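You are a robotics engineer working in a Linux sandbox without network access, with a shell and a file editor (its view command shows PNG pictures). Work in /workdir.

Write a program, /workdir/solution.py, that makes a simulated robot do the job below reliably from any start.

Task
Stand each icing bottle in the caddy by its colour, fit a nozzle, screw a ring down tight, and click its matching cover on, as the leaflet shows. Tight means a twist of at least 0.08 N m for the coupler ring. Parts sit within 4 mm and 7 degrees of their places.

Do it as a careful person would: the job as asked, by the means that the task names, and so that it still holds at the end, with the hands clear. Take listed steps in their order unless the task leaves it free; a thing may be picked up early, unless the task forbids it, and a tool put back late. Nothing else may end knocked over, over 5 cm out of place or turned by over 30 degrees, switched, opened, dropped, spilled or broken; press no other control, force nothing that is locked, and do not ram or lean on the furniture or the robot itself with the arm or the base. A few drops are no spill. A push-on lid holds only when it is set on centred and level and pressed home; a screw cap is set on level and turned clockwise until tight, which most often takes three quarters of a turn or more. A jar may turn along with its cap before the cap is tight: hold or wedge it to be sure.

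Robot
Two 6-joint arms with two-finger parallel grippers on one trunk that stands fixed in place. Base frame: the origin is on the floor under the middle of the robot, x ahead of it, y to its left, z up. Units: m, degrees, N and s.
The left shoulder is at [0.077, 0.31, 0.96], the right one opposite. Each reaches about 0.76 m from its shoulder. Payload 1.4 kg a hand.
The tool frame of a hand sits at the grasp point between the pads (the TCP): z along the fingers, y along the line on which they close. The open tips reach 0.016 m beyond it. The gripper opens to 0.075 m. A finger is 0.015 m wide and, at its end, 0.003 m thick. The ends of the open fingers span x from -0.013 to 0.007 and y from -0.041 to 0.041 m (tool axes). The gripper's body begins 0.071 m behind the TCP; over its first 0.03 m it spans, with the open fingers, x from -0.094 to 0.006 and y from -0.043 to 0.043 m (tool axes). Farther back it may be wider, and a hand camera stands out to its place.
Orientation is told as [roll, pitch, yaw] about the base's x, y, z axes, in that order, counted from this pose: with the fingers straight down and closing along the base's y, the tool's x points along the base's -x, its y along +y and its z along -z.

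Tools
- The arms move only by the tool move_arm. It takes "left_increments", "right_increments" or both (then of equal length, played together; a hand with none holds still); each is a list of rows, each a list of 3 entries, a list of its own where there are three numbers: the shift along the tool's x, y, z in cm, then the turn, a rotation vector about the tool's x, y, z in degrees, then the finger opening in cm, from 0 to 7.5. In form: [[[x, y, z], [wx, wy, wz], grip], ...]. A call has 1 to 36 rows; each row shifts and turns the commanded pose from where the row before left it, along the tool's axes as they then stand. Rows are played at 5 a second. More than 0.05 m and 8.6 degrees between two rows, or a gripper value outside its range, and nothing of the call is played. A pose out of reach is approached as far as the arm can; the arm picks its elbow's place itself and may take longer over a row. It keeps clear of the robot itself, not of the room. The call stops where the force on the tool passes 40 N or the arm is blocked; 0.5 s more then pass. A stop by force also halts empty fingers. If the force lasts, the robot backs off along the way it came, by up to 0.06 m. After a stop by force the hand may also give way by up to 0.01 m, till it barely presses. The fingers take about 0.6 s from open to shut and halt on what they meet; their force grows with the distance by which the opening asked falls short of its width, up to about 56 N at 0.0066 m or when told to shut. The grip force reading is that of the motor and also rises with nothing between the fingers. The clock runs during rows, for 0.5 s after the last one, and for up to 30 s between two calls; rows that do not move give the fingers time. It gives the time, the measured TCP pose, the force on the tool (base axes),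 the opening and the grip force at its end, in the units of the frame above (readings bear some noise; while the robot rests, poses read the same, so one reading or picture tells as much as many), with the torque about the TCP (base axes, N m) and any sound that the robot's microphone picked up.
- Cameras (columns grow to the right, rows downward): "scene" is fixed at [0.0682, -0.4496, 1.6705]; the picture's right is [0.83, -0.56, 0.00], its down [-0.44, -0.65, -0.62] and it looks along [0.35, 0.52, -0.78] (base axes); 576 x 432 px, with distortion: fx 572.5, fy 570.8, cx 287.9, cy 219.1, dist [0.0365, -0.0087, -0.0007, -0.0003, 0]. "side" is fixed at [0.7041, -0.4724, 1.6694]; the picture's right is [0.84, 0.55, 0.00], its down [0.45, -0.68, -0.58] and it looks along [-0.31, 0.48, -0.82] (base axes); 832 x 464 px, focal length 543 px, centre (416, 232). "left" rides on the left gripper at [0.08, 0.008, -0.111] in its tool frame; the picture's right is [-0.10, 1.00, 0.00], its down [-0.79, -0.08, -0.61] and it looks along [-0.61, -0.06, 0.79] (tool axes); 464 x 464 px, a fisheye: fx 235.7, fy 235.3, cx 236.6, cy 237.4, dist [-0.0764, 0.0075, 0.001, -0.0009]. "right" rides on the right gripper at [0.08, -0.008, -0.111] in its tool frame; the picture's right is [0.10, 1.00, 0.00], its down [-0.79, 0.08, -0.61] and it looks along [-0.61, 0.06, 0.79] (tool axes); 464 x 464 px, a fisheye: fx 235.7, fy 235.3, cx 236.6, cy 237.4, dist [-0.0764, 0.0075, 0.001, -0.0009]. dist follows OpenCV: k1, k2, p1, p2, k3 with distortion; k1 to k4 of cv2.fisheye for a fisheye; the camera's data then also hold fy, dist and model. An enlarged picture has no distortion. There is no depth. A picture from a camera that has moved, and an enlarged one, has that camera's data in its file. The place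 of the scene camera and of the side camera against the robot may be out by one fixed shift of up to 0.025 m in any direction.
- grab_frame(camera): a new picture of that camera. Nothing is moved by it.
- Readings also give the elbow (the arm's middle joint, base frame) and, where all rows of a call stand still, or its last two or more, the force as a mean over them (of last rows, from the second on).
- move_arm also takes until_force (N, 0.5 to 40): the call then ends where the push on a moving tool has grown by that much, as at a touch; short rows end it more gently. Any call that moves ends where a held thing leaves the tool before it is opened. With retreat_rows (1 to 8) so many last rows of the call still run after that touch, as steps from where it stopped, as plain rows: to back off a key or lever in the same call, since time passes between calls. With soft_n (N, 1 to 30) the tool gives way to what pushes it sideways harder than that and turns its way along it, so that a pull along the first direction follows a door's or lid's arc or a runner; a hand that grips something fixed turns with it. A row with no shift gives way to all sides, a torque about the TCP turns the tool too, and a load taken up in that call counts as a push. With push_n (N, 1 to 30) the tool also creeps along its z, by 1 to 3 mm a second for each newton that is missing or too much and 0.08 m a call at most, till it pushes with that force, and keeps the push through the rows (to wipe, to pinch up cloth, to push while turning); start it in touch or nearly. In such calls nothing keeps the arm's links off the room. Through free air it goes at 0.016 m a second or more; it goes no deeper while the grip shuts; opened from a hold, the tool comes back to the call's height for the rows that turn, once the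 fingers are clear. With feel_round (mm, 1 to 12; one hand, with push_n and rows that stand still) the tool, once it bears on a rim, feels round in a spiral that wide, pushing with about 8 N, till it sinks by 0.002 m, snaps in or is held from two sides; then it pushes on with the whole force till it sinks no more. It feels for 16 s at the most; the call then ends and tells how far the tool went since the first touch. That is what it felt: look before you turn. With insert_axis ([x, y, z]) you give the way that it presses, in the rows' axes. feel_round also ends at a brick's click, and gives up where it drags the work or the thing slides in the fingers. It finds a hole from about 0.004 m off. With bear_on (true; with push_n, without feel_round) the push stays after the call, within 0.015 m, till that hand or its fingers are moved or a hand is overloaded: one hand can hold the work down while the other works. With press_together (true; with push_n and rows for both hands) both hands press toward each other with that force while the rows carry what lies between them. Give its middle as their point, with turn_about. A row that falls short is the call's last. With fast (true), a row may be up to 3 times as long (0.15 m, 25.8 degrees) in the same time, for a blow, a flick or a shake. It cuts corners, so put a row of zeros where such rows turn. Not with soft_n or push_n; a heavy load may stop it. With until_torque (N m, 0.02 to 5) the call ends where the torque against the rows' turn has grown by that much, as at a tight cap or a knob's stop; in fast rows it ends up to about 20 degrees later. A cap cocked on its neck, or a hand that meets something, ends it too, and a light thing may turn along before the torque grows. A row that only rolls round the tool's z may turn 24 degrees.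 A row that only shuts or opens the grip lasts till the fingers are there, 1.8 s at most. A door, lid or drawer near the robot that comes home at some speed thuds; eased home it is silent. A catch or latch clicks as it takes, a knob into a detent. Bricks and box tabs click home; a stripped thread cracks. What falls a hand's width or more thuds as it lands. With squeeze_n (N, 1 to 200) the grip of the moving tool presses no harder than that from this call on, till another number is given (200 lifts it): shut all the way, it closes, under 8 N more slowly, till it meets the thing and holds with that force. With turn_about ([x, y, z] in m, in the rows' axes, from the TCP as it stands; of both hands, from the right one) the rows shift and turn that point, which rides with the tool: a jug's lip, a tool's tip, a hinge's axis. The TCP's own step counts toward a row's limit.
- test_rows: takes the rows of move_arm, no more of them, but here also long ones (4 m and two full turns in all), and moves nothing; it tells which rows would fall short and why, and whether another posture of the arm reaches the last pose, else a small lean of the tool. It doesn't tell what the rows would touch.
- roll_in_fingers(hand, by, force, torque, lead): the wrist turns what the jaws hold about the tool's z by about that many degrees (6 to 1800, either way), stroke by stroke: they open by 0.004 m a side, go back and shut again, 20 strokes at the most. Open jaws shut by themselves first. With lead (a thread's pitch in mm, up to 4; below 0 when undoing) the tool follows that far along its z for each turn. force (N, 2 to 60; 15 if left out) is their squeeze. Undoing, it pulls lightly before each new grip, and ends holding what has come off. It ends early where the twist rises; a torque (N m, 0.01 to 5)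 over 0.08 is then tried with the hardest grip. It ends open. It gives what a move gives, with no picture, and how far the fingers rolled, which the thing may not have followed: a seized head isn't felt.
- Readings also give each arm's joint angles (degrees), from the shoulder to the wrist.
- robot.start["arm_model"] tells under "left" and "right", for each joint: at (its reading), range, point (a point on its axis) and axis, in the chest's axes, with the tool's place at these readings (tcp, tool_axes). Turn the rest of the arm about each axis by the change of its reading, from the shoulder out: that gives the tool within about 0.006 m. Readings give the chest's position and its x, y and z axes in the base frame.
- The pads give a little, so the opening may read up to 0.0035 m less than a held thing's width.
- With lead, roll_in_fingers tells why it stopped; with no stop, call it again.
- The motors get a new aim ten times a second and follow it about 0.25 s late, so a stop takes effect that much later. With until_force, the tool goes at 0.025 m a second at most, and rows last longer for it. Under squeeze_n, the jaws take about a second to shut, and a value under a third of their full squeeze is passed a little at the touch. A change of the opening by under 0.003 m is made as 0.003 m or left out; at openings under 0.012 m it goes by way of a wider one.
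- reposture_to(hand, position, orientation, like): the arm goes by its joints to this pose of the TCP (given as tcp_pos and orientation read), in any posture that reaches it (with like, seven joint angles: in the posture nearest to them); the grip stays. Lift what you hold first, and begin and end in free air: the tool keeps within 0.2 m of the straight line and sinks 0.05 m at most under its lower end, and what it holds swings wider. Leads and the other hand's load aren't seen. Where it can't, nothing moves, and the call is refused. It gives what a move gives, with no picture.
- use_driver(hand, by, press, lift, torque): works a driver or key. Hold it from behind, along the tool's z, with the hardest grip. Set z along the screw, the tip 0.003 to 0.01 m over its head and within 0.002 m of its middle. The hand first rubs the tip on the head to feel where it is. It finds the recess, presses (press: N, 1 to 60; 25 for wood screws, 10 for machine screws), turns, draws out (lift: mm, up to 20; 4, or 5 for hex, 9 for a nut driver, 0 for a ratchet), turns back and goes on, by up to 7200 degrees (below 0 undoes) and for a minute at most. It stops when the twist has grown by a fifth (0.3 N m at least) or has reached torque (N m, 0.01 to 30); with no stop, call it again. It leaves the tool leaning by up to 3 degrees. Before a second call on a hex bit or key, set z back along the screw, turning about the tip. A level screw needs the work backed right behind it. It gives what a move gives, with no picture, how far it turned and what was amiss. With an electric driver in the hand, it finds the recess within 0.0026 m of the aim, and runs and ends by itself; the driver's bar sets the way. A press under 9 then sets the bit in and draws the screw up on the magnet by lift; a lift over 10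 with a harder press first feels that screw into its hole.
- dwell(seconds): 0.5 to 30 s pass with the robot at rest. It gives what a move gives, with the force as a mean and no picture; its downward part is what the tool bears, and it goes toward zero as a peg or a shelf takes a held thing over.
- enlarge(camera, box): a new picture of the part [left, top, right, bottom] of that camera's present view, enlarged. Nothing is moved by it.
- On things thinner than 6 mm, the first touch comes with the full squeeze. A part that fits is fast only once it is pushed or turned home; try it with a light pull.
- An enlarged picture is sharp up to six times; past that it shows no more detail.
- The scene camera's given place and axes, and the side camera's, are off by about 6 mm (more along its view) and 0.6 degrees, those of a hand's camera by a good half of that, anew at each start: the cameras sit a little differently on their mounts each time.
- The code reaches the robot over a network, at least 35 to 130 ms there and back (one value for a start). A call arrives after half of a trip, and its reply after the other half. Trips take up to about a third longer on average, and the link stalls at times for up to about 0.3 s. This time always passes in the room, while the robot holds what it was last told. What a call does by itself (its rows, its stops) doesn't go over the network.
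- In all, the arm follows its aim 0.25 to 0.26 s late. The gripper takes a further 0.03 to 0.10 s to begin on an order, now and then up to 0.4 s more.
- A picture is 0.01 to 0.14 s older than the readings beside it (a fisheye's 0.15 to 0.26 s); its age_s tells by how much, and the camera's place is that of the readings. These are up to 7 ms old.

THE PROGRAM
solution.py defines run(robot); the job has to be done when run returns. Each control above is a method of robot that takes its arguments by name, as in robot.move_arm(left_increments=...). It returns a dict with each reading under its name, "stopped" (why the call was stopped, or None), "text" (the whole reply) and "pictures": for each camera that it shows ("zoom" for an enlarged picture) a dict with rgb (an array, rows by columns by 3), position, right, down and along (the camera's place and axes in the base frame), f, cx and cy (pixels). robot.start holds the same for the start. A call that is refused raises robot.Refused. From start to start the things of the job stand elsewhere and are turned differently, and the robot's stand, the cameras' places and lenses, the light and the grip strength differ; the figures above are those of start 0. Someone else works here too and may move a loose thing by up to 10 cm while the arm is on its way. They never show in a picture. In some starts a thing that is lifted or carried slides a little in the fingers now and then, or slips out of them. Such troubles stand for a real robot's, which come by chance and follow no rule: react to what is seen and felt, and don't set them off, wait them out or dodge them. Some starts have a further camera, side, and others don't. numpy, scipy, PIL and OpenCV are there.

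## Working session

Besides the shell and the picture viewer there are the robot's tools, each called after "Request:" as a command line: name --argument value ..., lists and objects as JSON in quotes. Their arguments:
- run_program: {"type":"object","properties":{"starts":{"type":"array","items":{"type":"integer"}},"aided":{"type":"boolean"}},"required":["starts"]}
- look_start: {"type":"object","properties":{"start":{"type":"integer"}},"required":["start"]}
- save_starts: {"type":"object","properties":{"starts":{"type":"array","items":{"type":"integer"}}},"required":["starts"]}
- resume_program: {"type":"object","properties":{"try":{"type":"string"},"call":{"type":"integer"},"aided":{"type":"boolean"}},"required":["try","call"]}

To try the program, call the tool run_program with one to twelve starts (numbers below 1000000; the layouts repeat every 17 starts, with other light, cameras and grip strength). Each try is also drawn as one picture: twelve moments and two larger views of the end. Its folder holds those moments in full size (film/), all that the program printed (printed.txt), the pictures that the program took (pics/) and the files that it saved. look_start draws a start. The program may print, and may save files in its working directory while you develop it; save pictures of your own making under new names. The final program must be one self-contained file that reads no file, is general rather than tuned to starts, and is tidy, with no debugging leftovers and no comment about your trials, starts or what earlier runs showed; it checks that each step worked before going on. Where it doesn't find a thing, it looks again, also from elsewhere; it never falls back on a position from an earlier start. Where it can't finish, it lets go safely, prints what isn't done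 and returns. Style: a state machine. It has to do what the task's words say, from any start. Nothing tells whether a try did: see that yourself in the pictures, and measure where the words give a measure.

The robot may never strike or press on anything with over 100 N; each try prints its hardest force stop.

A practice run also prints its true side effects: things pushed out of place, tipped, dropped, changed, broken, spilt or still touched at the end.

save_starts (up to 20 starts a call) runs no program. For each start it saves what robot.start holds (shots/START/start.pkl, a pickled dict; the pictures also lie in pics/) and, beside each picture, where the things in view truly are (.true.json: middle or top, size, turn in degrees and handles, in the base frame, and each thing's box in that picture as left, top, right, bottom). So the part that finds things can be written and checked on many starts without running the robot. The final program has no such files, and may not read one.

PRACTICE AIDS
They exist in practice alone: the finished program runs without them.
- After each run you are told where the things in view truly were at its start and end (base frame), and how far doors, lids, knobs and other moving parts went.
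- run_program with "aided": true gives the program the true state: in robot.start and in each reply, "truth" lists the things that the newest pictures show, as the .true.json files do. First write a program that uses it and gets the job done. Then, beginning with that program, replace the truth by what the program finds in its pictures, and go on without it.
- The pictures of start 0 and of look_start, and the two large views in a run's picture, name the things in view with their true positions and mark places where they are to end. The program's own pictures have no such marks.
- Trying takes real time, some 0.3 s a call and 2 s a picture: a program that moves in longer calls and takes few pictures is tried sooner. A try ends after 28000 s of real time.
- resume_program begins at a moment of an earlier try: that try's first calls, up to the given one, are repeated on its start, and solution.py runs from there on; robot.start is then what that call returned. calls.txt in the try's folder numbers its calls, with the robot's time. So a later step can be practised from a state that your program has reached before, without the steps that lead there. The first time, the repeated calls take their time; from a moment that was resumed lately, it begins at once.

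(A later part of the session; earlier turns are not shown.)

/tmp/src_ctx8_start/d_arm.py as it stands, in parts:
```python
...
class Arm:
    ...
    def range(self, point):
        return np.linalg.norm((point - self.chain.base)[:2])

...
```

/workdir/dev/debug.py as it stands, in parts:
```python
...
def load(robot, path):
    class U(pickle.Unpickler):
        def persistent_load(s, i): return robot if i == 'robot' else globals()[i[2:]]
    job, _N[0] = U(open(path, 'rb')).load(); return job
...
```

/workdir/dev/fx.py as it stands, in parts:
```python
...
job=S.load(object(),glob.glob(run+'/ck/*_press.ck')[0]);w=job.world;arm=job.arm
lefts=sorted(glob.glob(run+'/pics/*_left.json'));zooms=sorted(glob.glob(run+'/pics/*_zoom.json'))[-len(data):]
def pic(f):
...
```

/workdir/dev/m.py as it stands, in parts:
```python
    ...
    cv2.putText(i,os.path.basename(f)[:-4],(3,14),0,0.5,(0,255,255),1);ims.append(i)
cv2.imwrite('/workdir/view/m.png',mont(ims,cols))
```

Request:
run_program --starts '[200,201,202,203,204,205,206,207,208,209,210,211]' --aided false

```text
start 200: the program ran to its end; ended at 1768 s after 1346 calls; force stops 0; side effects: none; picture: runs/028_start200/film.png
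truly, at the start (base frame, m): bottle caddy middle [0.401, -0.05, 0.754], turned -79.0 degrees; pink icing bottle middle [0.318, 0.202, 0.787], turned -137.0 degrees; piping nozzle middle [0.33, -0.274, 0.76], turned -94.0 degrees; yellow icing bottle middle [0.43, 0.133, 0.787], turned -124.0 degrees; piping nozzle middle [0.381, -0.278, 0.76], turned -94.0 degrees; green icing bottle middle [0.288, 0.135, 0.787], turned -162.0 degrees; piping nozzle middle [0.432, -0.282, 0.76], turned -94.0 degrees; blue icing bottle middle [0.432, 0.292, 0.787], turned 21.0 degrees; piping nozzle middle [0.483, -0.286, 0.76], turned -94.0 degrees; coupler ring middle [0.327, -0.324, 0.752], turned -94.0 degrees; pink nozzle cover middle [0.425, -0.382, 0.754], turned -94.0 degrees; coupler ring middle [0.377, -0.328, 0.752], turned -94.0 degrees; yellow nozzle cover middle [0.323, -0.374, 0.754], turned -94.0 degrees; coupler ring middle [0.428, -0.332, 0.752], turned -94.0 degrees; green nozzle cover middle [0.475, -0.385, 0.754], turned -94.0 degrees; coupler ring middle [0.479, -0.335, 0.752], turned -94.0 degrees
truly, at the end (base frame, m): bottle caddy middle [0.399, -0.049, 0.754], turned -80.0 degrees; pink icing bottle middle [0.38, 0.049, 0.795], turned 153.0 degrees; piping nozzle middle [0.416, -0.147, 0.848], turned -134.0 degrees; yellow icing bottle middle [0.394, -0.015, 0.795], turned 168.0 degrees; piping nozzle middle [0.405, -0.082, 0.848], turned -123.0 degrees; green icing bottle middle [0.405, -0.082, 0.795], turned 111.0 degrees; piping nozzle middle [0.394, -0.016, 0.848], turned -98.0 degrees; blue icing bottle middle [0.416, -0.147, 0.795], turned -87.0 degrees; piping nozzle middle [0.38, 0.049, 0.848], turned -99.0 degrees; coupler ring middle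 [0.416, -0.147, 0.83], turned 56.0 degrees; pink nozzle cover middle [0.38, 0.049, 0.863], turned -32.0 degrees; coupler ring middle [0.405, -0.082, 0.83], turned 66.0 degrees; yellow nozzle cover middle [0.394, -0.016, 0.863], turned -35.0 degrees; coupler ring middle [0.394, -0.015, 0.83], turned 85.0 degrees; green nozzle cover middle [0.405, -0.082, 0.863], turned -46.0 degrees; coupler ring middle [0.38, 0.049, 0.83], turned 87.0 degrees
All four bottles are fitted.

start 201: the program ran to its end; ended at 1996 s after 1445 calls; force stops 0; side effects: none; picture: runs/028_start201/film.png
truly, at the start (base frame, m): bottle caddy middle [0.495, 0.028, 0.754], turned -83.0 degrees; pink icing bottle middle [0.409, 0.343, 0.787], turned 18.0 degrees; piping nozzle middle [0.309, -0.223, 0.76], turned -88.0 degrees; yellow icing bottle middle [0.473, 0.324, 0.787], turned 83.0 degrees; piping nozzle middle [0.36, -0.222, 0.76], turned -88.0 degrees; green icing bottle middle [0.308, 0.18, 0.787], turned 178.0 degrees; piping nozzle middle [0.411, -0.22, 0.76], turned -88.0 degrees; blue icing bottle middle [0.626, 0.321, 0.787], turned -163.0 degrees; piping nozzle middle [0.462, -0.219, 0.76], turned -88.0 degrees; coupler ring middle [0.31, -0.273, 0.752], turned -88.0 degrees; pink nozzle cover middle [0.413, -0.32, 0.754], turned -88.0 degrees; coupler ring middle [0.361, -0.272, 0.752], turned -88.0 degrees; yellow nozzle cover middle [0.311, -0.323, 0.754], turned -88.0 degrees; coupler ring middle [0.412, -0.27, 0.752], turned -88.0 degrees; green nozzle cover middle [0.464, -0.319, 0.754], turned -88.0 degrees; coupler ring middle [0.463, -0.269, 0.752], turned -88.0 degrees
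truly, at the end (base frame, m): bottle caddy middle [0.497, 0.029, 0.754], turned -83.0 degrees; pink icing bottle middle [0.486, 0.127, 0.795], turned -107.0 degrees; piping nozzle middle [0.493, 0.063, 0.848], turned -144.0 degrees; yellow icing bottle middle [0.493, 0.063, 0.795], turned -43.0 degrees; piping nozzle middle [0.51, -0.069, 0.848], turned -128.0 degrees; green icing bottle middle [0.5, -0.005, 0.795], turned 98.0 degrees; piping nozzle middle [0.5, -0.005, 0.848], turned -138.0 degrees; blue icing bottle middle [0.51, -0.069, 0.795], turned 103.0 degrees; piping nozzle middle [0.485, 0.127, 0.848], turned -145.0 degrees; coupler ring middle [0.51, -0.069, 0.83], turned 69.0 degrees; pink nozzle cover middle [0.485, 0.127, 0.863], turned -40.0 degrees; coupler ring middle [0.5, -0.005, 0.83], turned 69.0 degrees; yellow nozzle cover middle [0.493, 0.063, 0.863], turned -93.0 degrees; coupler ring middle [0.493, 0.063, 0.83], turned 32.0 degrees; green nozzle cover middle [0.5, -0.005, 0.863], turned -43.0 degrees; coupler ring middle [0.486, 0.127, 0.83], turned 37.0 degrees
fetch: the nozzle is not where it was
All four bottles are fitted.

start 202: the program ran to its end; ended at 1802 s after 1423 calls; force stops 0; side effects: none; picture: runs/028_start202/film.png
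truly, at the start (base frame, m): bottle caddy middle [0.513, 0.039, 0.754], turned -95.0 degrees; pink icing bottle middle [0.49, 0.313, 0.787], turned -46.0 degrees; piping nozzle middle [0.321, -0.183, 0.76], turned -78.0 degrees; yellow icing bottle middle [0.476, 0.251, 0.787], turned -176.0 degrees; piping nozzle middle [0.371, -0.173, 0.76], turned -78.0 degrees; green icing bottle middle [0.393, 0.329, 0.787], turned 22.0 degrees; piping nozzle middle [0.421, -0.162, 0.76], turned -78.0 degrees; blue icing bottle middle [0.604, 0.463, 0.787], turned 160.0 degrees; piping nozzle middle [0.471, -0.152, 0.76], turned -78.0 degrees; coupler ring middle [0.332, -0.232, 0.752], turned -78.0 degrees; pink nozzle cover middle [0.442, -0.26, 0.754], turned -78.0 degrees; coupler ring middle [0.382, -0.222, 0.752], turned -78.0 degrees; yellow nozzle cover middle [0.342, -0.281, 0.754], turned -78.0 degrees; coupler ring middle [0.432, -0.211, 0.752], turned -78.0 degrees; green nozzle cover middle [0.492, -0.25, 0.754], turned -78.0 degrees; coupler ring middle [0.481, -0.201, 0.752], turned -78.0 degrees
truly, at the end (base frame, m): bottle caddy middle [0.515, 0.04, 0.754], turned -95.0 degrees; pink icing bottle middle [0.523, 0.137, 0.795], turned -139.0 degrees; piping nozzle middle [0.507, -0.058, 0.848], turned -127.0 degrees; yellow icing bottle middle [0.519, 0.073, 0.795], turned 70.0 degrees; piping nozzle middle [0.513, 0.008, 0.848], turned -97.0 degrees; green icing bottle middle [0.513, 0.008, 0.795], turned -40.0 degrees; piping nozzle middle [0.519, 0.073, 0.848], turned -145.0 degrees; blue icing bottle middle [0.507, -0.058, 0.795], turned 81.0 degrees; piping nozzle middle [0.524, 0.137, 0.848], turned -132.0 degrees; coupler ring middle [0.507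, -0.058, 0.83], turned 62.0 degrees; pink nozzle cover middle [0.524, 0.137, 0.863], turned -41.0 degrees; coupler ring middle [0.513, 0.008, 0.83], turned 83.0 degrees; yellow nozzle cover middle [0.519, 0.073, 0.863], turned -40.0 degrees; coupler ring middle [0.519, 0.073, 0.83], turned 34.0 degrees; green nozzle cover middle [0.513, 0.008, 0.863], turned -38.0 degrees; coupler ring middle [0.523, 0.137, 0.83], turned 77.0 degrees
lower: the ring is held up 5 mm over its place
carry: things have moved where the green cover is to go
All four bottles are fitted.

start 203: the program ran to its end; ended at 1710 s after 1370 calls; force stops 0; side effects: none; picture: runs/028_start203/film.png
truly, at the start (base frame, m): bottle caddy middle [0.392, 0.05, 0.754], turned 62.0 degrees; pink icing bottle middle [0.321, 0.37, 0.787], turned 145.0 degrees; piping nozzle middle [0.284, -0.141, 0.76], turned -105.0 degrees; yellow icing bottle middle [0.43, 0.325, 0.787], turned -174.0 degrees; piping nozzle middle [0.334, -0.154, 0.76], turned -105.0 degrees; green icing bottle middle [0.384, 0.247, 0.787], turned -101.0 degrees; piping nozzle middle [0.383, -0.167, 0.76], turned -105.0 degrees; blue icing bottle middle [0.553, 0.338, 0.787], turned 108.0 degrees; piping nozzle middle [0.433, -0.18, 0.76], turned -105.0 degrees; coupler ring middle [0.272, -0.19, 0.752], turned -105.0 degrees; pink nozzle cover middle [0.358, -0.264, 0.754], turned -105.0 degrees; coupler ring middle [0.321, -0.202, 0.752], turned -105.0 degrees; yellow nozzle cover middle [0.259, -0.238, 0.754], turned -105.0 degrees; coupler ring middle [0.371, -0.215, 0.752], turned -105.0 degrees; green nozzle cover middle [0.407, -0.276, 0.754], turned -105.0 degrees; coupler ring middle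 [0.42, -0.228, 0.752], turned -105.0 degrees
truly, at the end (base frame, m): bottle caddy middle [0.392, 0.052, 0.754], turned 62.0 degrees; pink icing bottle middle [0.345, -0.035, 0.795], turned 29.0 degrees; piping nozzle middle [0.345, -0.035, 0.848], turned -144.0 degrees; yellow icing bottle middle [0.376, 0.023, 0.795], turned 98.0 degrees; piping nozzle middle [0.376, 0.023, 0.848], turned -128.0 degrees; green icing bottle middle [0.406, 0.08, 0.795], turned 178.0 degrees; piping nozzle middle [0.406, 0.079, 0.848], turned -131.0 degrees; blue icing bottle middle [0.44, 0.14, 0.795], turned 27.0 degrees; piping nozzle middle [0.441, 0.14, 0.848], turned -121.0 degrees; coupler ring middle [0.345, -0.035, 0.83], turned 41.0 degrees; pink nozzle cover middle [0.345, -0.035, 0.863], turned -68.0 degrees; coupler ring middle [0.376, 0.023, 0.83], turned 57.0 degrees; yellow nozzle cover middle [0.376, 0.023, 0.863], turned -76.0 degrees; coupler ring middle [0.406, 0.08, 0.83], turned 54.0 degrees; green nozzle cover middle [0.406, 0.079, 0.863], turned -61.0 degrees; coupler ring middle [0.44, 0.14, 0.83], turned 60.0 degrees
fetch: the nozzle is not where it was
lower: the ring is held up 4 mm over its place
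All four bottles are fitted.

start 204: the program ran to its end; ended at 1826 s after 1402 calls; force stops 0; side effects: none; picture: runs/028_start204/film.png
truly, at the start (base frame, m): bottle caddy middle [0.505, 0.102, 0.754], turned 66.0 degrees; pink icing bottle middle [0.522, 0.415, 0.787], turned 156.0 degrees; piping nozzle middle [0.419, -0.138, 0.76], turned -91.0 degrees; yellow icing bottle middle [0.505, 0.334, 0.787], turned 104.0 degrees; piping nozzle middle [0.47, -0.138, 0.76], turned -91.0 degrees; green icing bottle middle [0.417, 0.399, 0.787], turned -15.0 degrees; piping nozzle middle [0.521, -0.139, 0.76], turned -91.0 degrees; blue icing bottle middle [0.554, 0.484, 0.787], turned -73.0 degrees; piping nozzle middle [0.572, -0.14, 0.76], turned -91.0 degrees; coupler ring middle [0.418, -0.188, 0.752], turned -91.0 degrees; pink nozzle cover middle [0.52, -0.239, 0.754], turned -91.0 degrees; coupler ring middle [0.469, -0.188, 0.752], turned -91.0 degrees; yellow nozzle cover middle [0.418, -0.238, 0.754], turned -91.0 degrees; coupler ring middle [0.52, -0.189, 0.752], turned -91.0 degrees; green nozzle cover middle [0.571, -0.24, 0.754], turned -91.0 degrees; coupler ring middle [0.571, -0.19, 0.752], turned -91.0 degrees
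truly, at the end (base frame, m): bottle caddy middle [0.504, 0.104, 0.754], turned 66.0 degrees; pink icing bottle middle [0.463, 0.015, 0.795], turned 53.0 degrees; piping nozzle middle [0.464, 0.015, 0.848], turned -124.0 degrees; yellow icing bottle middle [0.491, 0.075, 0.795], turned 22.0 degrees; piping nozzle middle [0.491, 0.075, 0.848], turned -121.0 degrees; green icing bottle middle [0.516, 0.133, 0.795], turned -103.0 degrees; piping nozzle middle [0.543, 0.195, 0.848], turned -113.0 degrees; blue icing bottle middle [0.544, 0.195, 0.795], turned -157.0 degrees; piping nozzle middle [0.516, 0.133, 0.848], turned -137.0 degrees; coupler ring middle [0.463, 0.015, 0.83], turned 56.0 degrees; pink nozzle cover middle [0.464, 0.015, 0.863], turned -60.0 degrees; coupler ring middle [0.544, 0.195, 0.83], turned 61.0 degrees; yellow nozzle cover middle [0.491, 0.075, 0.863], turned -60.0 degrees; coupler ring middle [0.491, 0.075, 0.83], turned 66.0 degrees; green nozzle cover middle [0.516, 0.133, 0.863], turned -67.0 degrees; coupler ring middle [0.516, 0.133, 0.83], turned 97.0 degrees
All four bottles are fitted.

start 205: the program ran to its end; ended at 1698 s after 1309 calls; force stops 0; side effects: none; picture: runs/028_start205/film.png
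truly, at the start (base frame, m): bottle caddy middle [0.421, 0.087, 0.754], turned -91.0 degrees; pink icing bottle middle [0.246, 0.415, 0.787], turned 135.0 degrees; piping nozzle middle [0.27, -0.102, 0.76], turned -102.0 degrees; yellow icing bottle middle [0.312, 0.24, 0.787], turned 68.0 degrees; piping nozzle middle [0.32, -0.113, 0.76], turned -102.0 degrees; green icing bottle middle [0.209, 0.348, 0.787], turned 68.0 degrees; piping nozzle middle [0.37, -0.123, 0.76], turned -102.0 degrees; blue icing bottle middle [0.379, 0.396, 0.787], turned -51.0 degrees; piping nozzle middle [0.42, -0.134, 0.76], turned -102.0 degrees; coupler ring middle [0.26, -0.151, 0.752], turned -102.0 degrees; pink nozzle cover middle [0.349, -0.221, 0.754], turned -102.0 degrees; coupler ring middle [0.309, -0.161, 0.752], turned -102.0 degrees; yellow nozzle cover middle [0.249, -0.199, 0.754], turned -102.0 degrees; coupler ring middle [0.359, -0.172, 0.752], turned -102.0 degrees; green nozzle cover middle [0.398, -0.232, 0.754], turned -102.0 degrees; coupler ring middle [0.409, -0.183, 0.752], turned -102.0 degrees
truly, at the end (base frame, m): bottle caddy middle [0.42, 0.089, 0.754], turned -91.0 degrees; pink icing bottle middle [0.421, 0.188, 0.795], turned 37.0 degrees; piping nozzle middle [0.417, -0.008, 0.848], turned -130.0 degrees; yellow icing bottle middle [0.42, 0.124, 0.795], turned 1.0 degrees; piping nozzle middle [0.419, 0.055, 0.848], turned -124.0 degrees; green icing bottle middle [0.418, 0.055, 0.795], turned -3.0 degrees; piping nozzle middle [0.419, 0.124, 0.848], turned -125.0 degrees; blue icing bottle middle [0.417, -0.008, 0.795], turned -161.0 degrees; piping nozzle middle [0.42, 0.187, 0.848], turned -111.0 degrees; coupler ring middle [0.417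, -0.008, 0.83], turned 50.0 degrees; pink nozzle cover middle [0.42, 0.187, 0.863], turned -66.0 degrees; coupler ring middle [0.418, 0.055, 0.83], turned 56.0 degrees; yellow nozzle cover middle [0.419, 0.124, 0.863], turned -64.0 degrees; coupler ring middle [0.42, 0.124, 0.83], turned 55.0 degrees; green nozzle cover middle [0.419, 0.055, 0.863], turned -65.0 degrees; coupler ring middle [0.421, 0.188, 0.83], turned 65.0 degrees
fetch: the pink cover is not where it was
All four bottles are fitted.

start 206: the program ran to its end; ended at 1892 s after 1481 calls; force stops 0; side effects: none; picture: runs/028_start206/film.png
truly, at the start (base frame, m): bottle caddy middle [0.542, 0.113, 0.754], turned -85.0 degrees; pink icing bottle middle [0.356, 0.444, 0.787], turned 150.0 degrees; piping nozzle middle [0.462, -0.129, 0.76], turned -72.0 degrees; yellow icing bottle middle [0.449, 0.282, 0.787], turned -168.0 degrees; piping nozzle middle [0.511, -0.114, 0.76], turned -72.0 degrees; green icing bottle middle [0.405, 0.204, 0.787], turned 80.0 degrees; piping nozzle middle [0.559, -0.098, 0.76], turned -72.0 degrees; blue icing bottle middle [0.453, 0.412, 0.787], turned 97.0 degrees; piping nozzle middle [0.608, -0.082, 0.76], turned -72.0 degrees; coupler ring middle [0.477, -0.177, 0.752], turned -72.0 degrees; pink nozzle cover middle [0.59, -0.193, 0.754], turned -72.0 degrees; coupler ring middle [0.526, -0.161, 0.752], turned -72.0 degrees; yellow nozzle cover middle [0.493, -0.224, 0.754], turned -72.0 degrees; coupler ring middle [0.575, -0.146, 0.752], turned -72.0 degrees; green nozzle cover middle [0.638, -0.178, 0.754], turned -72.0 degrees; coupler ring middle [0.623, -0.13, 0.752], turned -72.0 degrees
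truly, at the end (base frame, m): bottle caddy middle [0.543, 0.114, 0.754], turned -85.0 degrees; pink icing bottle middle [0.535, 0.214, 0.795], turned 67.0 degrees; piping nozzle middle [0.551, 0.015, 0.848], turned -104.0 degrees; yellow icing bottle middle [0.541, 0.148, 0.795], turned 134.0 degrees; piping nozzle middle [0.545, 0.081, 0.848], turned -99.0 degrees; green icing bottle middle [0.545, 0.081, 0.795], turned 25.0 degrees; piping nozzle middle [0.535, 0.214, 0.848], turned -88.0 degrees; blue icing bottle middle [0.551, 0.016, 0.795], turned 17.0 degrees; piping nozzle middle [0.541, 0.148, 0.848], turned -66.0 degrees; coupler ring middle [0.551, 0.016, 0.83], turned 76.0 degrees; pink nozzle cover middle [0.535, 0.214, 0.863], turned -2.0 degrees; coupler ring middle [0.535, 0.214, 0.83], turned 109.0 degrees; yellow nozzle cover middle [0.541, 0.148, 0.863], turned -5.0 degrees; coupler ring middle [0.545, 0.081, 0.83], turned 83.0 degrees; green nozzle cover middle [0.545, 0.081, 0.863], turned -45.0 degrees; coupler ring middle [0.541, 0.148, 0.83], turned 122.0 degrees
All four bottles are fitted.

start 207: the program ran to its end; ended at 1778 s after 1382 calls; force stops 0; side effects: none; picture: runs/028_start207/film.png
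truly, at the start (base frame, m): bottle caddy middle [0.482, 0.063, 0.754], turned -75.0 degrees; pink icing bottle middle [0.329, 0.368, 0.787], turned -178.0 degrees; piping nozzle middle [0.372, -0.166, 0.76], turned -97.0 degrees; yellow icing bottle middle [0.378, 0.251, 0.787], turned -86.0 degrees; piping nozzle middle [0.423, -0.172, 0.76], turned -97.0 degrees; green icing bottle middle [0.392, 0.382, 0.787], turned 115.0 degrees; piping nozzle middle [0.473, -0.179, 0.76], turned -97.0 degrees; blue icing bottle middle [0.47, 0.249, 0.787], turned 79.0 degrees; piping nozzle middle [0.524, -0.185, 0.76], turned -97.0 degrees; coupler ring middle [0.366, -0.215, 0.752], turned -97.0 degrees; pink nozzle cover middle [0.461, -0.278, 0.754], turned -97.0 degrees; coupler ring middle [0.416, -0.222, 0.752], turned -97.0 degrees; yellow nozzle cover middle [0.359, -0.265, 0.754], turned -97.0 degrees; coupler ring middle [0.467, -0.228, 0.752], turned -97.0 degrees; green nozzle cover middle [0.511, -0.284, 0.754], turned -97.0 degrees; coupler ring middle [0.518, -0.235, 0.752], turned -97.0 degrees
truly, at the end (base frame, m): bottle caddy middle [0.483, 0.064, 0.754], turned -75.0 degrees; pink icing bottle middle [0.456, 0.161, 0.795], turned 95.0 degrees; piping nozzle middle [0.509, -0.03, 0.848], turned -138.0 degrees; yellow icing bottle middle [0.473, 0.097, 0.795], turned -159.0 degrees; piping nozzle middle [0.491, 0.031, 0.848], turned -128.0 degrees; green icing bottle middle [0.49, 0.031, 0.795], turned 20.0 degrees; piping nozzle middle [0.474, 0.097, 0.848], turned -123.0 degrees; blue icing bottle middle [0.509, -0.03, 0.795], turned -4.0 degrees; piping nozzle middle [0.456, 0.161, 0.848], turned -113.0 degrees; coupler ring middle [0.509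, -0.03, 0.83], turned 46.0 degrees; pink nozzle cover middle [0.456, 0.161, 0.863], turned -52.0 degrees; coupler ring middle [0.49, 0.031, 0.83], turned 59.0 degrees; yellow nozzle cover middle [0.474, 0.097, 0.863], turned -63.0 degrees; coupler ring middle [0.473, 0.097, 0.83], turned 62.0 degrees; green nozzle cover middle [0.491, 0.031, 0.863], turned -63.0 degrees; coupler ring middle [0.456, 0.161, 0.83], turned 70.0 degrees
fetch: the blue cover is not where it was
carry: things have moved where the blue cover is to go
All four bottles are fitted.

start 208: the program ran to its end; ended at 1860 s after 1378 calls; force stops 0; side effects: none; picture: runs/028_start208/film.png
truly, at the start (base frame, m): bottle caddy middle [0.513, -0.008, 0.754], turned -85.0 degrees; pink icing bottle middle [0.509, 0.334, 0.787], turned 8.0 degrees; piping nozzle middle [0.321, -0.206, 0.76], turned -92.0 degrees; yellow icing bottle middle [0.514, 0.191, 0.787], turned 64.0 degrees; piping nozzle middle [0.372, -0.207, 0.76], turned -92.0 degrees; green icing bottle middle [0.383, 0.212, 0.787], turned 92.0 degrees; piping nozzle middle [0.423, -0.209, 0.76], turned -92.0 degrees; blue icing bottle middle [0.535, 0.258, 0.787], turned 146.0 degrees; piping nozzle middle [0.474, -0.21, 0.76], turned -92.0 degrees; coupler ring middle [0.319, -0.256, 0.752], turned -92.0 degrees; pink nozzle cover middle [0.42, -0.309, 0.754], turned -92.0 degrees; coupler ring middle [0.37, -0.257, 0.752], turned -92.0 degrees; yellow nozzle cover middle [0.318, -0.306, 0.754], turned -92.0 degrees; coupler ring middle [0.421, -0.259, 0.752], turned -92.0 degrees; green nozzle cover middle [0.471, -0.31, 0.754], turned -92.0 degrees; coupler ring middle [0.472, -0.26, 0.752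], turned -92.0 degrees
truly, at the end (base frame, m): bottle caddy middle [0.514, -0.008, 0.754], turned -86.0 degrees; pink icing bottle middle [0.508, 0.092, 0.795], turned -72.0 degrees; piping nozzle middle [0.511, 0.026, 0.848], turned -97.0 degrees; yellow icing bottle middle [0.511, 0.026, 0.795], turned 12.0 degrees; piping nozzle middle [0.523, -0.105, 0.848], turned -142.0 degrees; green icing bottle middle [0.516, -0.042, 0.795], turned 11.0 degrees; piping nozzle middle [0.515, -0.042, 0.848], turned -139.0 degrees; blue icing bottle middle [0.523, -0.105, 0.795], turned 85.0 degrees; piping nozzle middle [0.508, 0.092, 0.848], turned -106.0 degrees; coupler ring middle [0.523, -0.105, 0.83], turned 57.0 degrees; pink nozzle cover middle [0.508, 0.092, 0.863], turned -49.0 degrees; coupler ring middle [0.516, -0.042, 0.83], turned 58.0 degrees; yellow nozzle cover middle [0.511, 0.026, 0.863], turned -57.0 degrees; coupler ring middle [0.511, 0.026, 0.83], turned 83.0 degrees; green nozzle cover middle [0.515, -0.042, 0.863], turned -61.0 degrees; coupler ring middle [0.508, 0.092, 0.83], turned 71.0 degrees
fetch: the nozzle is not where it was
All four bottles are fitted.

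start 209: the program ran to its end; ended at 1737 s after 1383 calls; force stops 0; side effects: none; picture: runs/028_start209/film.png
truly, at the start (base frame, m): bottle caddy middle [0.527, 0.159, 0.754], turned -94.0 degrees; pink icing bottle middle [0.484, 0.457, 0.787], turned -160.0 degrees; piping nozzle middle [0.397, -0.031, 0.76], turned -97.0 degrees; yellow icing bottle middle [0.525, 0.378, 0.787], turned -109.0 degrees; piping nozzle middle [0.448, -0.037, 0.76], turned -97.0 degrees; green icing bottle middle [0.38, 0.138, 0.787], turned 165.0 degrees; piping nozzle middle [0.498, -0.043, 0.76], turned -97.0 degrees; blue icing bottle middle [0.694, 0.395, 0.787], turned -10.0 degrees; piping nozzle middle [0.549, -0.049, 0.76], turned -97.0 degrees; coupler ring middle [0.391, -0.081, 0.752], turned -97.0 degrees; pink nozzle cover middle [0.487, -0.142, 0.754], turned -97.0 degrees; coupler ring middle [0.442, -0.087, 0.752], turned -97.0 degrees; yellow nozzle cover middle [0.385, -0.13, 0.754], turned -97.0 degrees; coupler ring middle [0.493, -0.092, 0.752], turned -97.0 degrees; green nozzle cover middle [0.537, -0.148, 0.754], turned -97.0 degrees; coupler ring middle [0.543, -0.098, 0.752], turned -97.0 degrees
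truly, at the end (base frame, m): bottle caddy middle [0.527, 0.159, 0.754], turned -94.0 degrees; pink icing bottle middle [0.535, 0.258, 0.795], turned 125.0 degrees; piping nozzle middle [0.535, 0.258, 0.848], turned -104.0 degrees; yellow icing bottle middle [0.528, 0.194, 0.795], turned -179.0 degrees; piping nozzle middle [0.518, 0.063, 0.848], turned -123.0 degrees; green icing bottle middle [0.523, 0.127, 0.795], turned 121.0 degrees; piping nozzle middle [0.523, 0.127, 0.848], turned -126.0 degrees; blue icing bottle middle [0.519, 0.062, 0.795], turned -62.0 degrees; piping nozzle middle [0.528, 0.194, 0.848], turned -107.0 degrees; coupler ring middle [0.519, 0.062, 0.83], turned 61.0 degrees; pink nozzle cover middle [0.535, 0.258, 0.863], turned -54.0 degrees; coupler ring middle [0.523, 0.127, 0.83], turned 60.0 degrees; yellow nozzle cover middle [0.528, 0.194, 0.863], turned -58.0 degrees; coupler ring middle [0.528, 0.194, 0.83], turned 64.0 degrees; green nozzle cover middle [0.523, 0.127, 0.863], turned -72.0 degrees; coupler ring middle [0.535, 0.258, 0.83], turned 70.0 degrees
fetch: the nozzle is not where it was
press: the pink cover does not click
All four bottles are fitted.

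start 210: the program ran to its end; ended at 2343 s after 1819 calls; force stops 0; side effects: none; picture: runs/028_start210/film.png
truly, at the start (base frame, m): bottle caddy middle [0.612, -0.049, 0.754], turned -85.0 degrees; pink icing bottle middle [0.445, 0.134, 0.787], turned -55.0 degrees; piping nozzle middle [0.413, -0.244, 0.76], turned -92.0 degrees; yellow icing bottle middle [0.515, 0.173, 0.787], turned 25.0 degrees; piping nozzle middle [0.464, -0.247, 0.76], turned -92.0 degrees; green icing bottle middle [0.419, -0.029, 0.787], turned -94.0 degrees; piping nozzle middle [0.515, -0.249, 0.76], turned -92.0 degrees; blue icing bottle middle [0.623, 0.228, 0.787], turned -109.0 degrees; piping nozzle middle [0.566, -0.251, 0.76], turned -92.0 degrees; coupler ring middle [0.411, -0.294, 0.752], turned -92.0 degrees; pink nozzle cover middle [0.511, -0.348, 0.754], turned -92.0 degrees; coupler ring middle [0.462, -0.296, 0.752], turned -92.0 degrees; yellow nozzle cover middle [0.409, -0.344, 0.754], turned -92.0 degrees; coupler ring middle [0.513, -0.299, 0.752], turned -92.0 degrees; green nozzle cover middle [0.562, -0.351, 0.754], turned -92.0 degrees; coupler ring middle [0.564, -0.301, 0.752], turned -92.0 degrees
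truly, at the end (base frame, m): bottle caddy middle [0.593, -0.049, 0.754], turned -83.0 degrees; pink icing bottle middle [0.581, 0.051, 0.795], turned -92.0 degrees; piping nozzle middle [0.581, 0.051, 0.848], turned -99.0 degrees; yellow icing bottle middle [0.588, -0.018, 0.795], turned -23.0 degrees; piping nozzle middle [0.604, -0.147, 0.848], turned -119.0 degrees; green icing bottle middle [0.597, -0.083, 0.795], turned -118.0 degrees; piping nozzle middle [0.597, -0.083, 0.848], turned -73.0 degrees; blue icing bottle middle [0.604, -0.147, 0.795], turned -180.0 degrees; piping nozzle middle [0.588, -0.018, 0.848], turned -109.0 degrees; coupler ring middle [0.581, 0.051, 0.83], turned 71.0 degrees; pink nozzle cover middle [0.581, 0.051, 0.863], turned -52.0 degrees; coupler ring middle [0.604, -0.147, 0.83], turned 89.0 degrees; yellow nozzle cover middle [0.588, -0.018, 0.863], turned -56.0 degrees; coupler ring middle [0.597, -0.083, 0.83], turned 125.0 degrees; green nozzle cover middle [0.597, -0.083, 0.863], turned -65.0 degrees; coupler ring middle [0.588, -0.018, 0.83], turned 101.0 degrees
fetch: the nozzle is not between the fingers
lower: the ring is held up 6 mm over its place
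lower: the ring is held up 4 mm over its place
carry: things have moved where the green cover is to go
All four bottles are fitted.

start 211: the program ran to its end; ended at 1869 s after 1450 calls; force stops 0; side effects: none; picture: runs/028_start211/film.png
truly, at the start (base frame, m): bottle caddy middle [0.479, 0.049, 0.754], turned -83.0 degrees; pink icing bottle middle [0.454, 0.355, 0.787], turned 25.0 degrees; piping nozzle middle [0.342, -0.169, 0.76], turned -91.0 degrees; yellow icing bottle middle [0.506, 0.255, 0.787], turned 152.0 degrees; piping nozzle middle [0.393, -0.17, 0.76], turned -91.0 degrees; green icing bottle middle [0.317, 0.238, 0.787], turned 48.0 degrees; piping nozzle middle [0.444, -0.171, 0.76], turned -91.0 degrees; blue icing bottle middle [0.6, 0.379, 0.787], turned -115.0 degrees; piping nozzle middle [0.495, -0.172, 0.76], turned -91.0 degrees; coupler ring middle [0.342, -0.219, 0.752], turned -91.0 degrees; pink nozzle cover middle [0.443, -0.271, 0.754], turned -91.0 degrees; coupler ring middle [0.393, -0.22, 0.752], turned -91.0 degrees; yellow nozzle cover middle [0.341, -0.269, 0.754], turned -91.0 degrees; coupler ring middle [0.443, -0.221, 0.752], turned -91.0 degrees; green nozzle cover middle [0.494, -0.272, 0.754], turned -91.0 degrees; coupler ring middle [0.494, -0.222, 0.752], turned -91.0 degrees
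truly, at the end (base frame, m): bottle caddy middle [0.478, 0.051, 0.754], turned -83.0 degrees; pink icing bottle middle [0.467, 0.151, 0.795], turned -64.0 degrees; piping nozzle middle [0.49, -0.046, 0.848], turned 167.0 degrees; yellow icing bottle middle [0.475, 0.084, 0.795], turned 71.0 degrees; piping nozzle middle [0.483, 0.019, 0.848], turned -130.0 degrees; green icing bottle middle [0.483, 0.019, 0.795], turned -33.0 degrees; piping nozzle middle [0.475, 0.084, 0.848], turned -142.0 degrees; blue icing bottle middle [0.49, -0.047, 0.795], turned 90.0 degrees; piping nozzle middle [0.467, 0.151, 0.848], turned -143.0 degrees; coupler ring middle [0.49, -0.047, 0.83], turned -3.0 degrees; pink nozzle cover middle [0.467, 0.151, 0.863], turned -48.0 degrees; coupler ring middle [0.483, 0.019, 0.83], turned 51.0 degrees; yellow nozzle cover middle [0.475, 0.084, 0.863], turned -54.0 degrees; coupler ring middle [0.475, 0.084, 0.83], turned 61.0 degrees; green nozzle cover middle [0.483, 0.019, 0.863], turned -46.0 degrees; coupler ring middle [0.467, 0.151, 0.83], turned 67.0 degrees
carry: things have moved where the green cover is to go
carry: things have moved where the blue cover is to go
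fetch: the blue cover is not where it was
All four bottles are fitted.
```

```bash
cd /workdir; ls runs/028_start200 runs/028_start200/film; ls runs/028_start200/pics | tail -5; sed -n 1,3p runs/028_start200/calls.txt | cut -c1-300; grep -n -i "torque" runs/028_start200/calls.txt | head -8 | cut -c1-330; grep -i -c "snap" runs/028_start2*/calls.txt
```

```text
runs/028_start200:
calls.txt
film
film.png
pics
printed.txt
solution.py

runs/028_start200/film:
00_0s.png
01_47s.png
02_103s.png
03_165s.png
04_260s.png
05_400s.png
06_612s.png
07_762s.png
08_940s.png
09_1160s.png
10_1505s.png
11_1768s.png
994_zoom.png
995_zoom.json
995_zoom.png
999_zoom.json
999_zoom.png
1 1.4 s move_arm
2 4.7 s move_arm
3 5.8 s dwell
runs/028_start200/calls.txt:0
runs/028_start201/calls.txt:0
runs/028_start202/calls.txt:0
runs/028_start203/calls.txt:0
runs/028_start204/calls.txt:0
runs/028_start205/calls.txt:0
runs/028_start206/calls.txt:0
runs/028_start207/calls.txt:0
runs/028_start208/calls.txt:0
runs/028_start209/calls.txt:0
runs/028_start210/calls.txt:0
runs/028_start211/calls.txt:0
```

View /workdir/runs/028_start210/film.png

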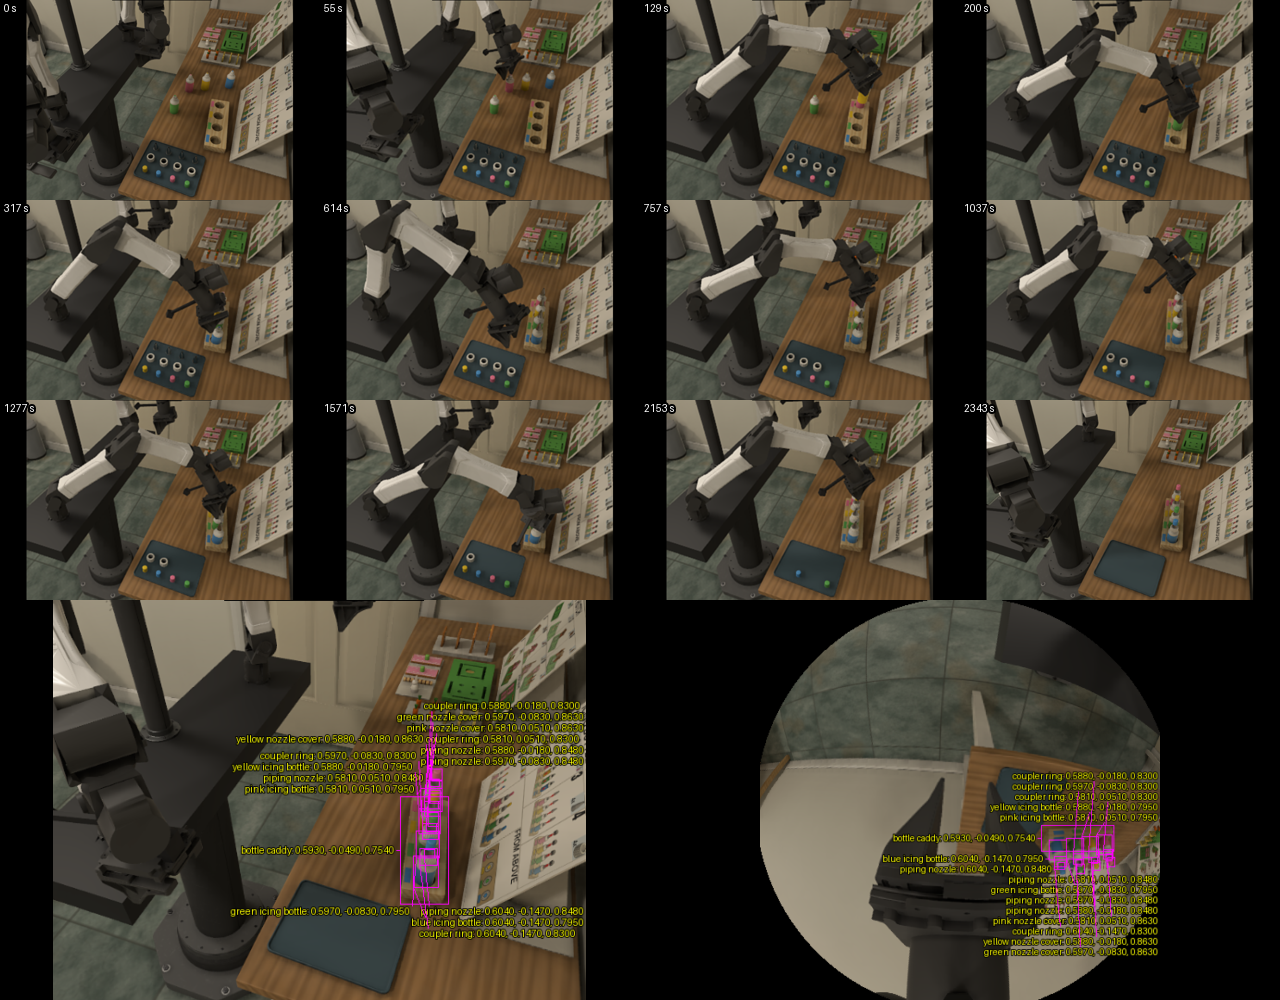

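```bash
cd /workdir; cat > dev/blue.py <<'E'
# blue.py batch: last close picture that shows the blue stack, per run
import sys,glob,json,os,cv2,numpy as np
blue=dict(a.split(':') for a in sys.argv[2:])
tiles=[]
for run in sorted(glob.glob(f'/workdir/runs/{sys.argv[1]}_*')):
    s=run.split('start')[-1]; x,y=map(float,blue[s].split(','));P=np.array([x,y,.852])
    fs=sorted(glob.glob(run+'/pics/*_zoom.json'),key=lambda f:-int(os.path.basename(f).split('_')[0]))
    got=0
    for f in fs:
        d=json.load(open(f));R=np.array([d['right'],d['down'],d['along']]);l=R@(P-d['position']);u=l[:2]/l[2]*d['f']+[d['cx'],d['cy']]
        im=cv2.imread(f[:-4]+'png')
        if l[2]>0 and (u>60).all() and (u<im.shape[0]-60).all():
            h=.05*d['f']/l[2];M=np.array([[-130/h,0,130+u[0]*130/h],[0,-130/h,130+u[1]*130/h]])
            t=(255*(cv2.warpAffine(im,M,(260,260),flags=cv2.INTER_CUBIC)/255.)**.7).astype(np.uint8);cv2.putText(t,s+' '+os.path.basename(f).split('_')[0],(3,14),0,.5,(0,255,255));tiles.append(t);got+=1
            if got==2:break
while len(tiles)%6: tiles.append(tiles[0]*0)
cv2.imwrite('/workdir/view/m.png',np.vstack([np.hstack(tiles[i:i+6]) for i in range(0,len(tiles),6)]))
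E
python3 dev/blue.py 028 200:.416,-.147 201:.51,-.069 202:.507,-.058 203:.44,.14 204:.544,.195 205:.417,-.008 206:.551,.016 207:.509,-.03 208:.523,-.105 209:.519,.062 210:.604,-.147 211:.49,-.047; cat dev/rel.py; ls runs/028_start200/pics | grep -c true
```

```text
import re,sys,glob
for f in sorted(sum((glob.glob(f'runs/{b}_*/log.txt') for b in sys.argv[1:]),[])):
    seq={}
    for l in open(f):
        if l.startswith('REL'):
            for c,a,z in re.findall(r'(\w\w) (-?\d+) z([\d.]+)',l): seq.setdefault(c,[]).append((int(a),float(z)))
    out=[]
    for c,s in seq.items():
        top=[a for a,z in s if z>=.8355] or [s[0][0]]
        out.append(f"{c}:{[(t-s[-1][0])%360 for t in top[:4]]}")
    print(f[5:17],*out)
0
```

View /workdir/view/m.png

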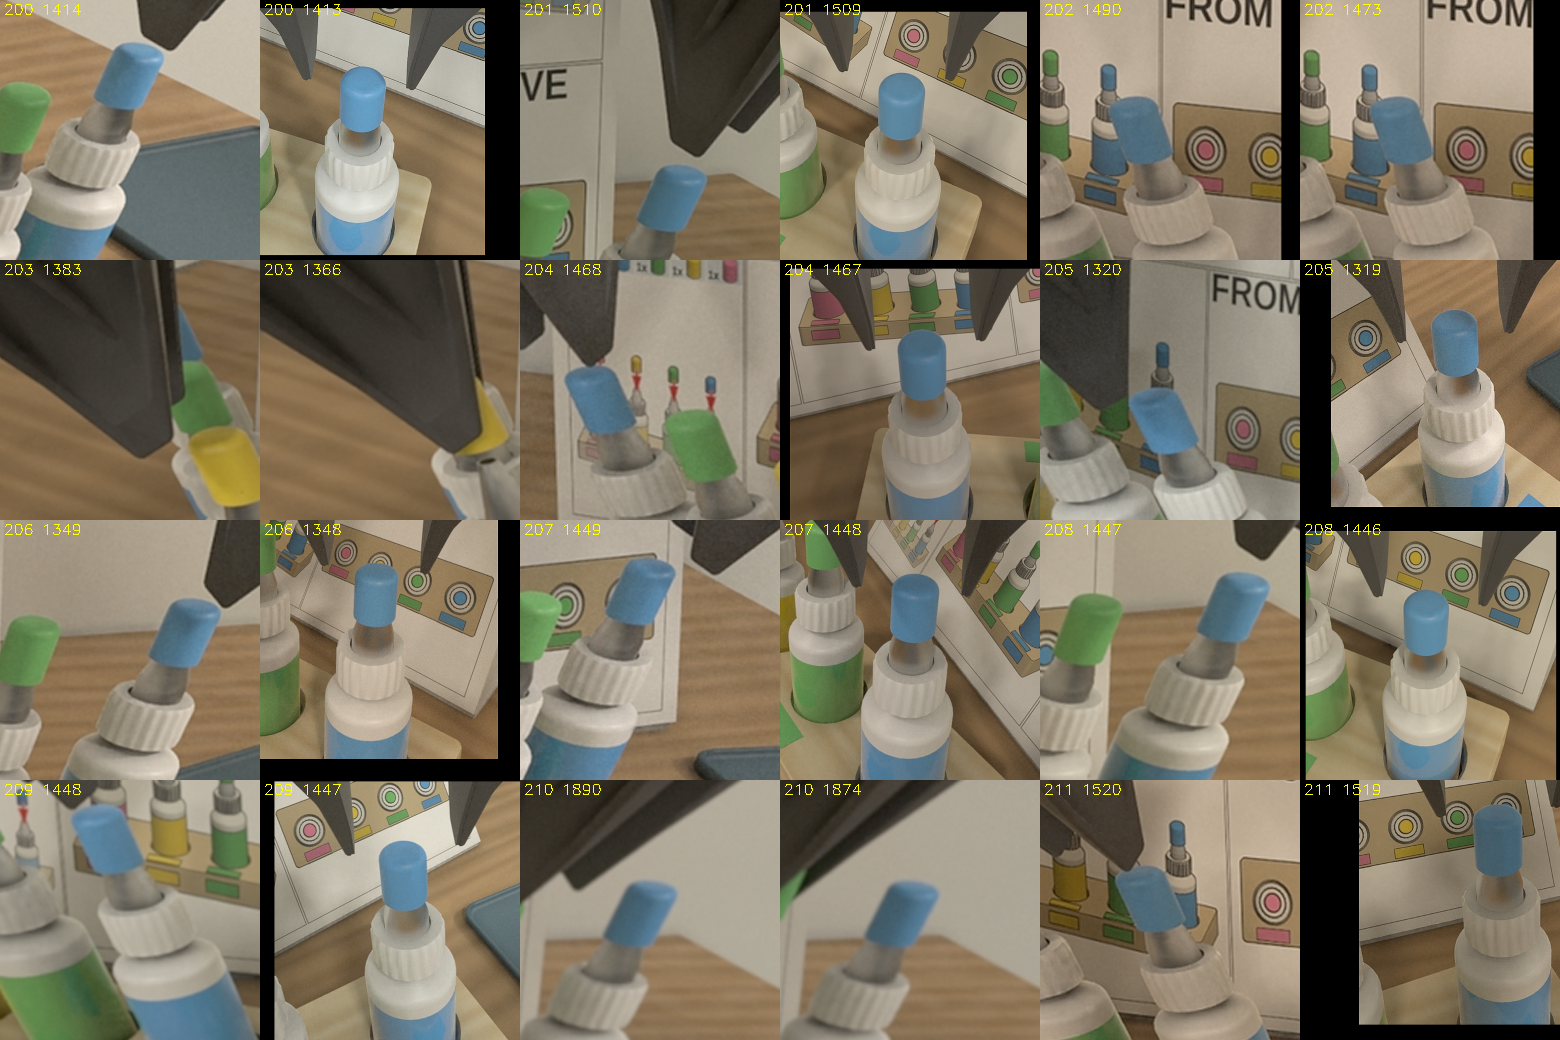

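```bash
cd /workdir; python3 - <<'E'
import glob,json,os,cv2,numpy as np
tiles=[]
for run in sorted(glob.glob('runs/028_*')):
    f=sorted(glob.glob(run+'/film/11_*'))[0];im=cv2.imread(f)
    d=json.load(open(glob.glob(run+'/pics/000_scene.json')[0]))
    cad={200:(.399,-.049),201:(.497,.029),202:(.515,.04),203:(.392,.052),204:(.504,.104),205:(.42,.089),206:(.543,.114),207:(.483,.064),208:(.514,-.008),209:(.527,.159),210:(.593,-.049),211:(.478,.051)}[int(run[-3:])]
    l=np.array([d['right'],d['down'],d['along']])@(np.r_[cad,.81]-d['position']);u=(l[:2]/l[2]*d['f']+[d['cx'],d['cy']])*im.shape[1]/(2*d['cx'])
    h=75*im.shape[1]/576;M=np.array([[150/h,0,150-u[0]*150/h],[0,150/h,150-u[1]*150/h]])
    t=(255*(cv2.warpAffine(im,M,(300,300),flags=cv2.INTER_CUBIC)/255.)**.7).astype(np.uint8);cv2.putText(t,run[-3:],(3,14),0,.5,(0,255,255));tiles.append(t)
cv2.imwrite('view/ends028.png',np.vstack([np.hstack(tiles[i:i+6]) for i in (0,6)]))
E
ls runs/028_start210/pics | grep png | sort -n | awk -F_ '$1>270 && $1<520' | tr '\n' ' '; sed -n 240,480p runs/028_start210/calls.txt | awk '{printf "%s:%s ",$1,substr($4,1,1)}'
```

```text
272_zoom.png 275_right.png 279_zoom.png 280_zoom.png 286_zoom.png 287_zoom.png 301_zoom.png 302_zoom.png 306_zoom.png 311_zoom.png 312_zoom.png 319_zoom.png 320_zoom.png 331_zoom.png 335_zoom.png 336_zoom.png 344_zoom.png 345_zoom.png 351_zoom.png 352_zoom.png 356_right.png 361_zoom.png 362_zoom.png 367_zoom.png 368_zoom.png 379_zoom.png 380_zoom.png 385_zoom.png 389_zoom.png 390_zoom.png 396_zoom.png 397_zoom.png 403_zoom.png 404_zoom.png 409_right.png 413_zoom.png 414_zoom.png 419_zoom.png 420_zoom.png 432_zoom.png 433_zoom.png 437_zoom.png 441_zoom.png 442_zoom.png 450_zoom.png 451_zoom.png 457_zoom.png 458_zoom.png 462_right.png 466_zoom.png 467_zoom.png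 473_zoom.png 474_zoom.png 486_zoom.png 487_zoom.png 492_zoom.png 496_zoom.png 497_zoom.png 504_zoom.png 505_zoom.png 511_zoom.png 512_zoom.png 516_left.png 240:d 241:g 242:m 243:m 244:d 245:e 246:e 247:m 248:m 249:m 250:d 251:e 252:e 253:m 254:m 255:m 256:m 257:m 258:m 259:m 260:m 261:m 262:m 263:m 264:d 265:e 266:e 267:m 268:m 269:d 270:e 271:m 272:m 273:d 274:e 275:e 276:m 277:m 278:m 279:m 280:m 281:d 282:e 283:e 284:m 285:m 286:m 287:m 288:m 289:m 290:m 291:m 292:d 293:e 294:m 295:m 296:d 297:e 298:e 299:m 300:m 301:m 302:m 303:m 304:d 305:e 306:e 307:m 308:m 309:m 310:m 311:d 312:e 313:e 314:m 315:m 316:d 317:g 318:m 319:m 320:d 321:e 322:e 323:m 324:m 325:m 326:d 327:e 328:e 329:m 330:m 331:m 332:m 333:m 334:m 335:m 336:m 337:m 338:d 339:e 340:e 341:m 342:m 343:d 344:e 345:m 346:m 347:d 348:e 349:e 350:m 351:m 352:m 353:m 354:d 355:e 356:e 357:m 358:m 359:m 360:m 361:d 362:e 363:e 364:m 365:m 366:d 367:g 368:m 369:m 370:d 371:e 372:e 373:m 374:m 375:m 376:d 377:e 378:e 379:m 380:m 381:m 382:m 383:m 384:m 385:m 386:m 387:m 388:d 389:e 390:e 391:m 392:m 393:d 394:e 395:m 396:m 397:d 398:e 399:e 400:m 401:m 402:m 403:m 404:m 405:d 406:e 407:e 408:m 409:m 410:m 411:m 412:d 413:e 414:e 415:m 416:m 417:d 418:g 419:m 420:m 421:d 422:e 423:e 424:m 425:m 426:m 427:d 428:e 429:e 430:m 431:m 432:m 433:m 434:m 435:m 436:m 437:m 438:m 439:m 440:d 441:e 442:e 443:m 444:m 445:d 446:e 447:m 448:m 449:d 450:e 451:e 452:m 453:m 454:m 455:m 456:m 457:d 458:e 459:e 460:m 461:m 462:m 463:m 464:d 465:e 466:e 467:m 468:m 469:d 470:g 471:m 472:m 473:d 474:e 475:e 476:m 477:m 478:m 479:d 480:e 
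```

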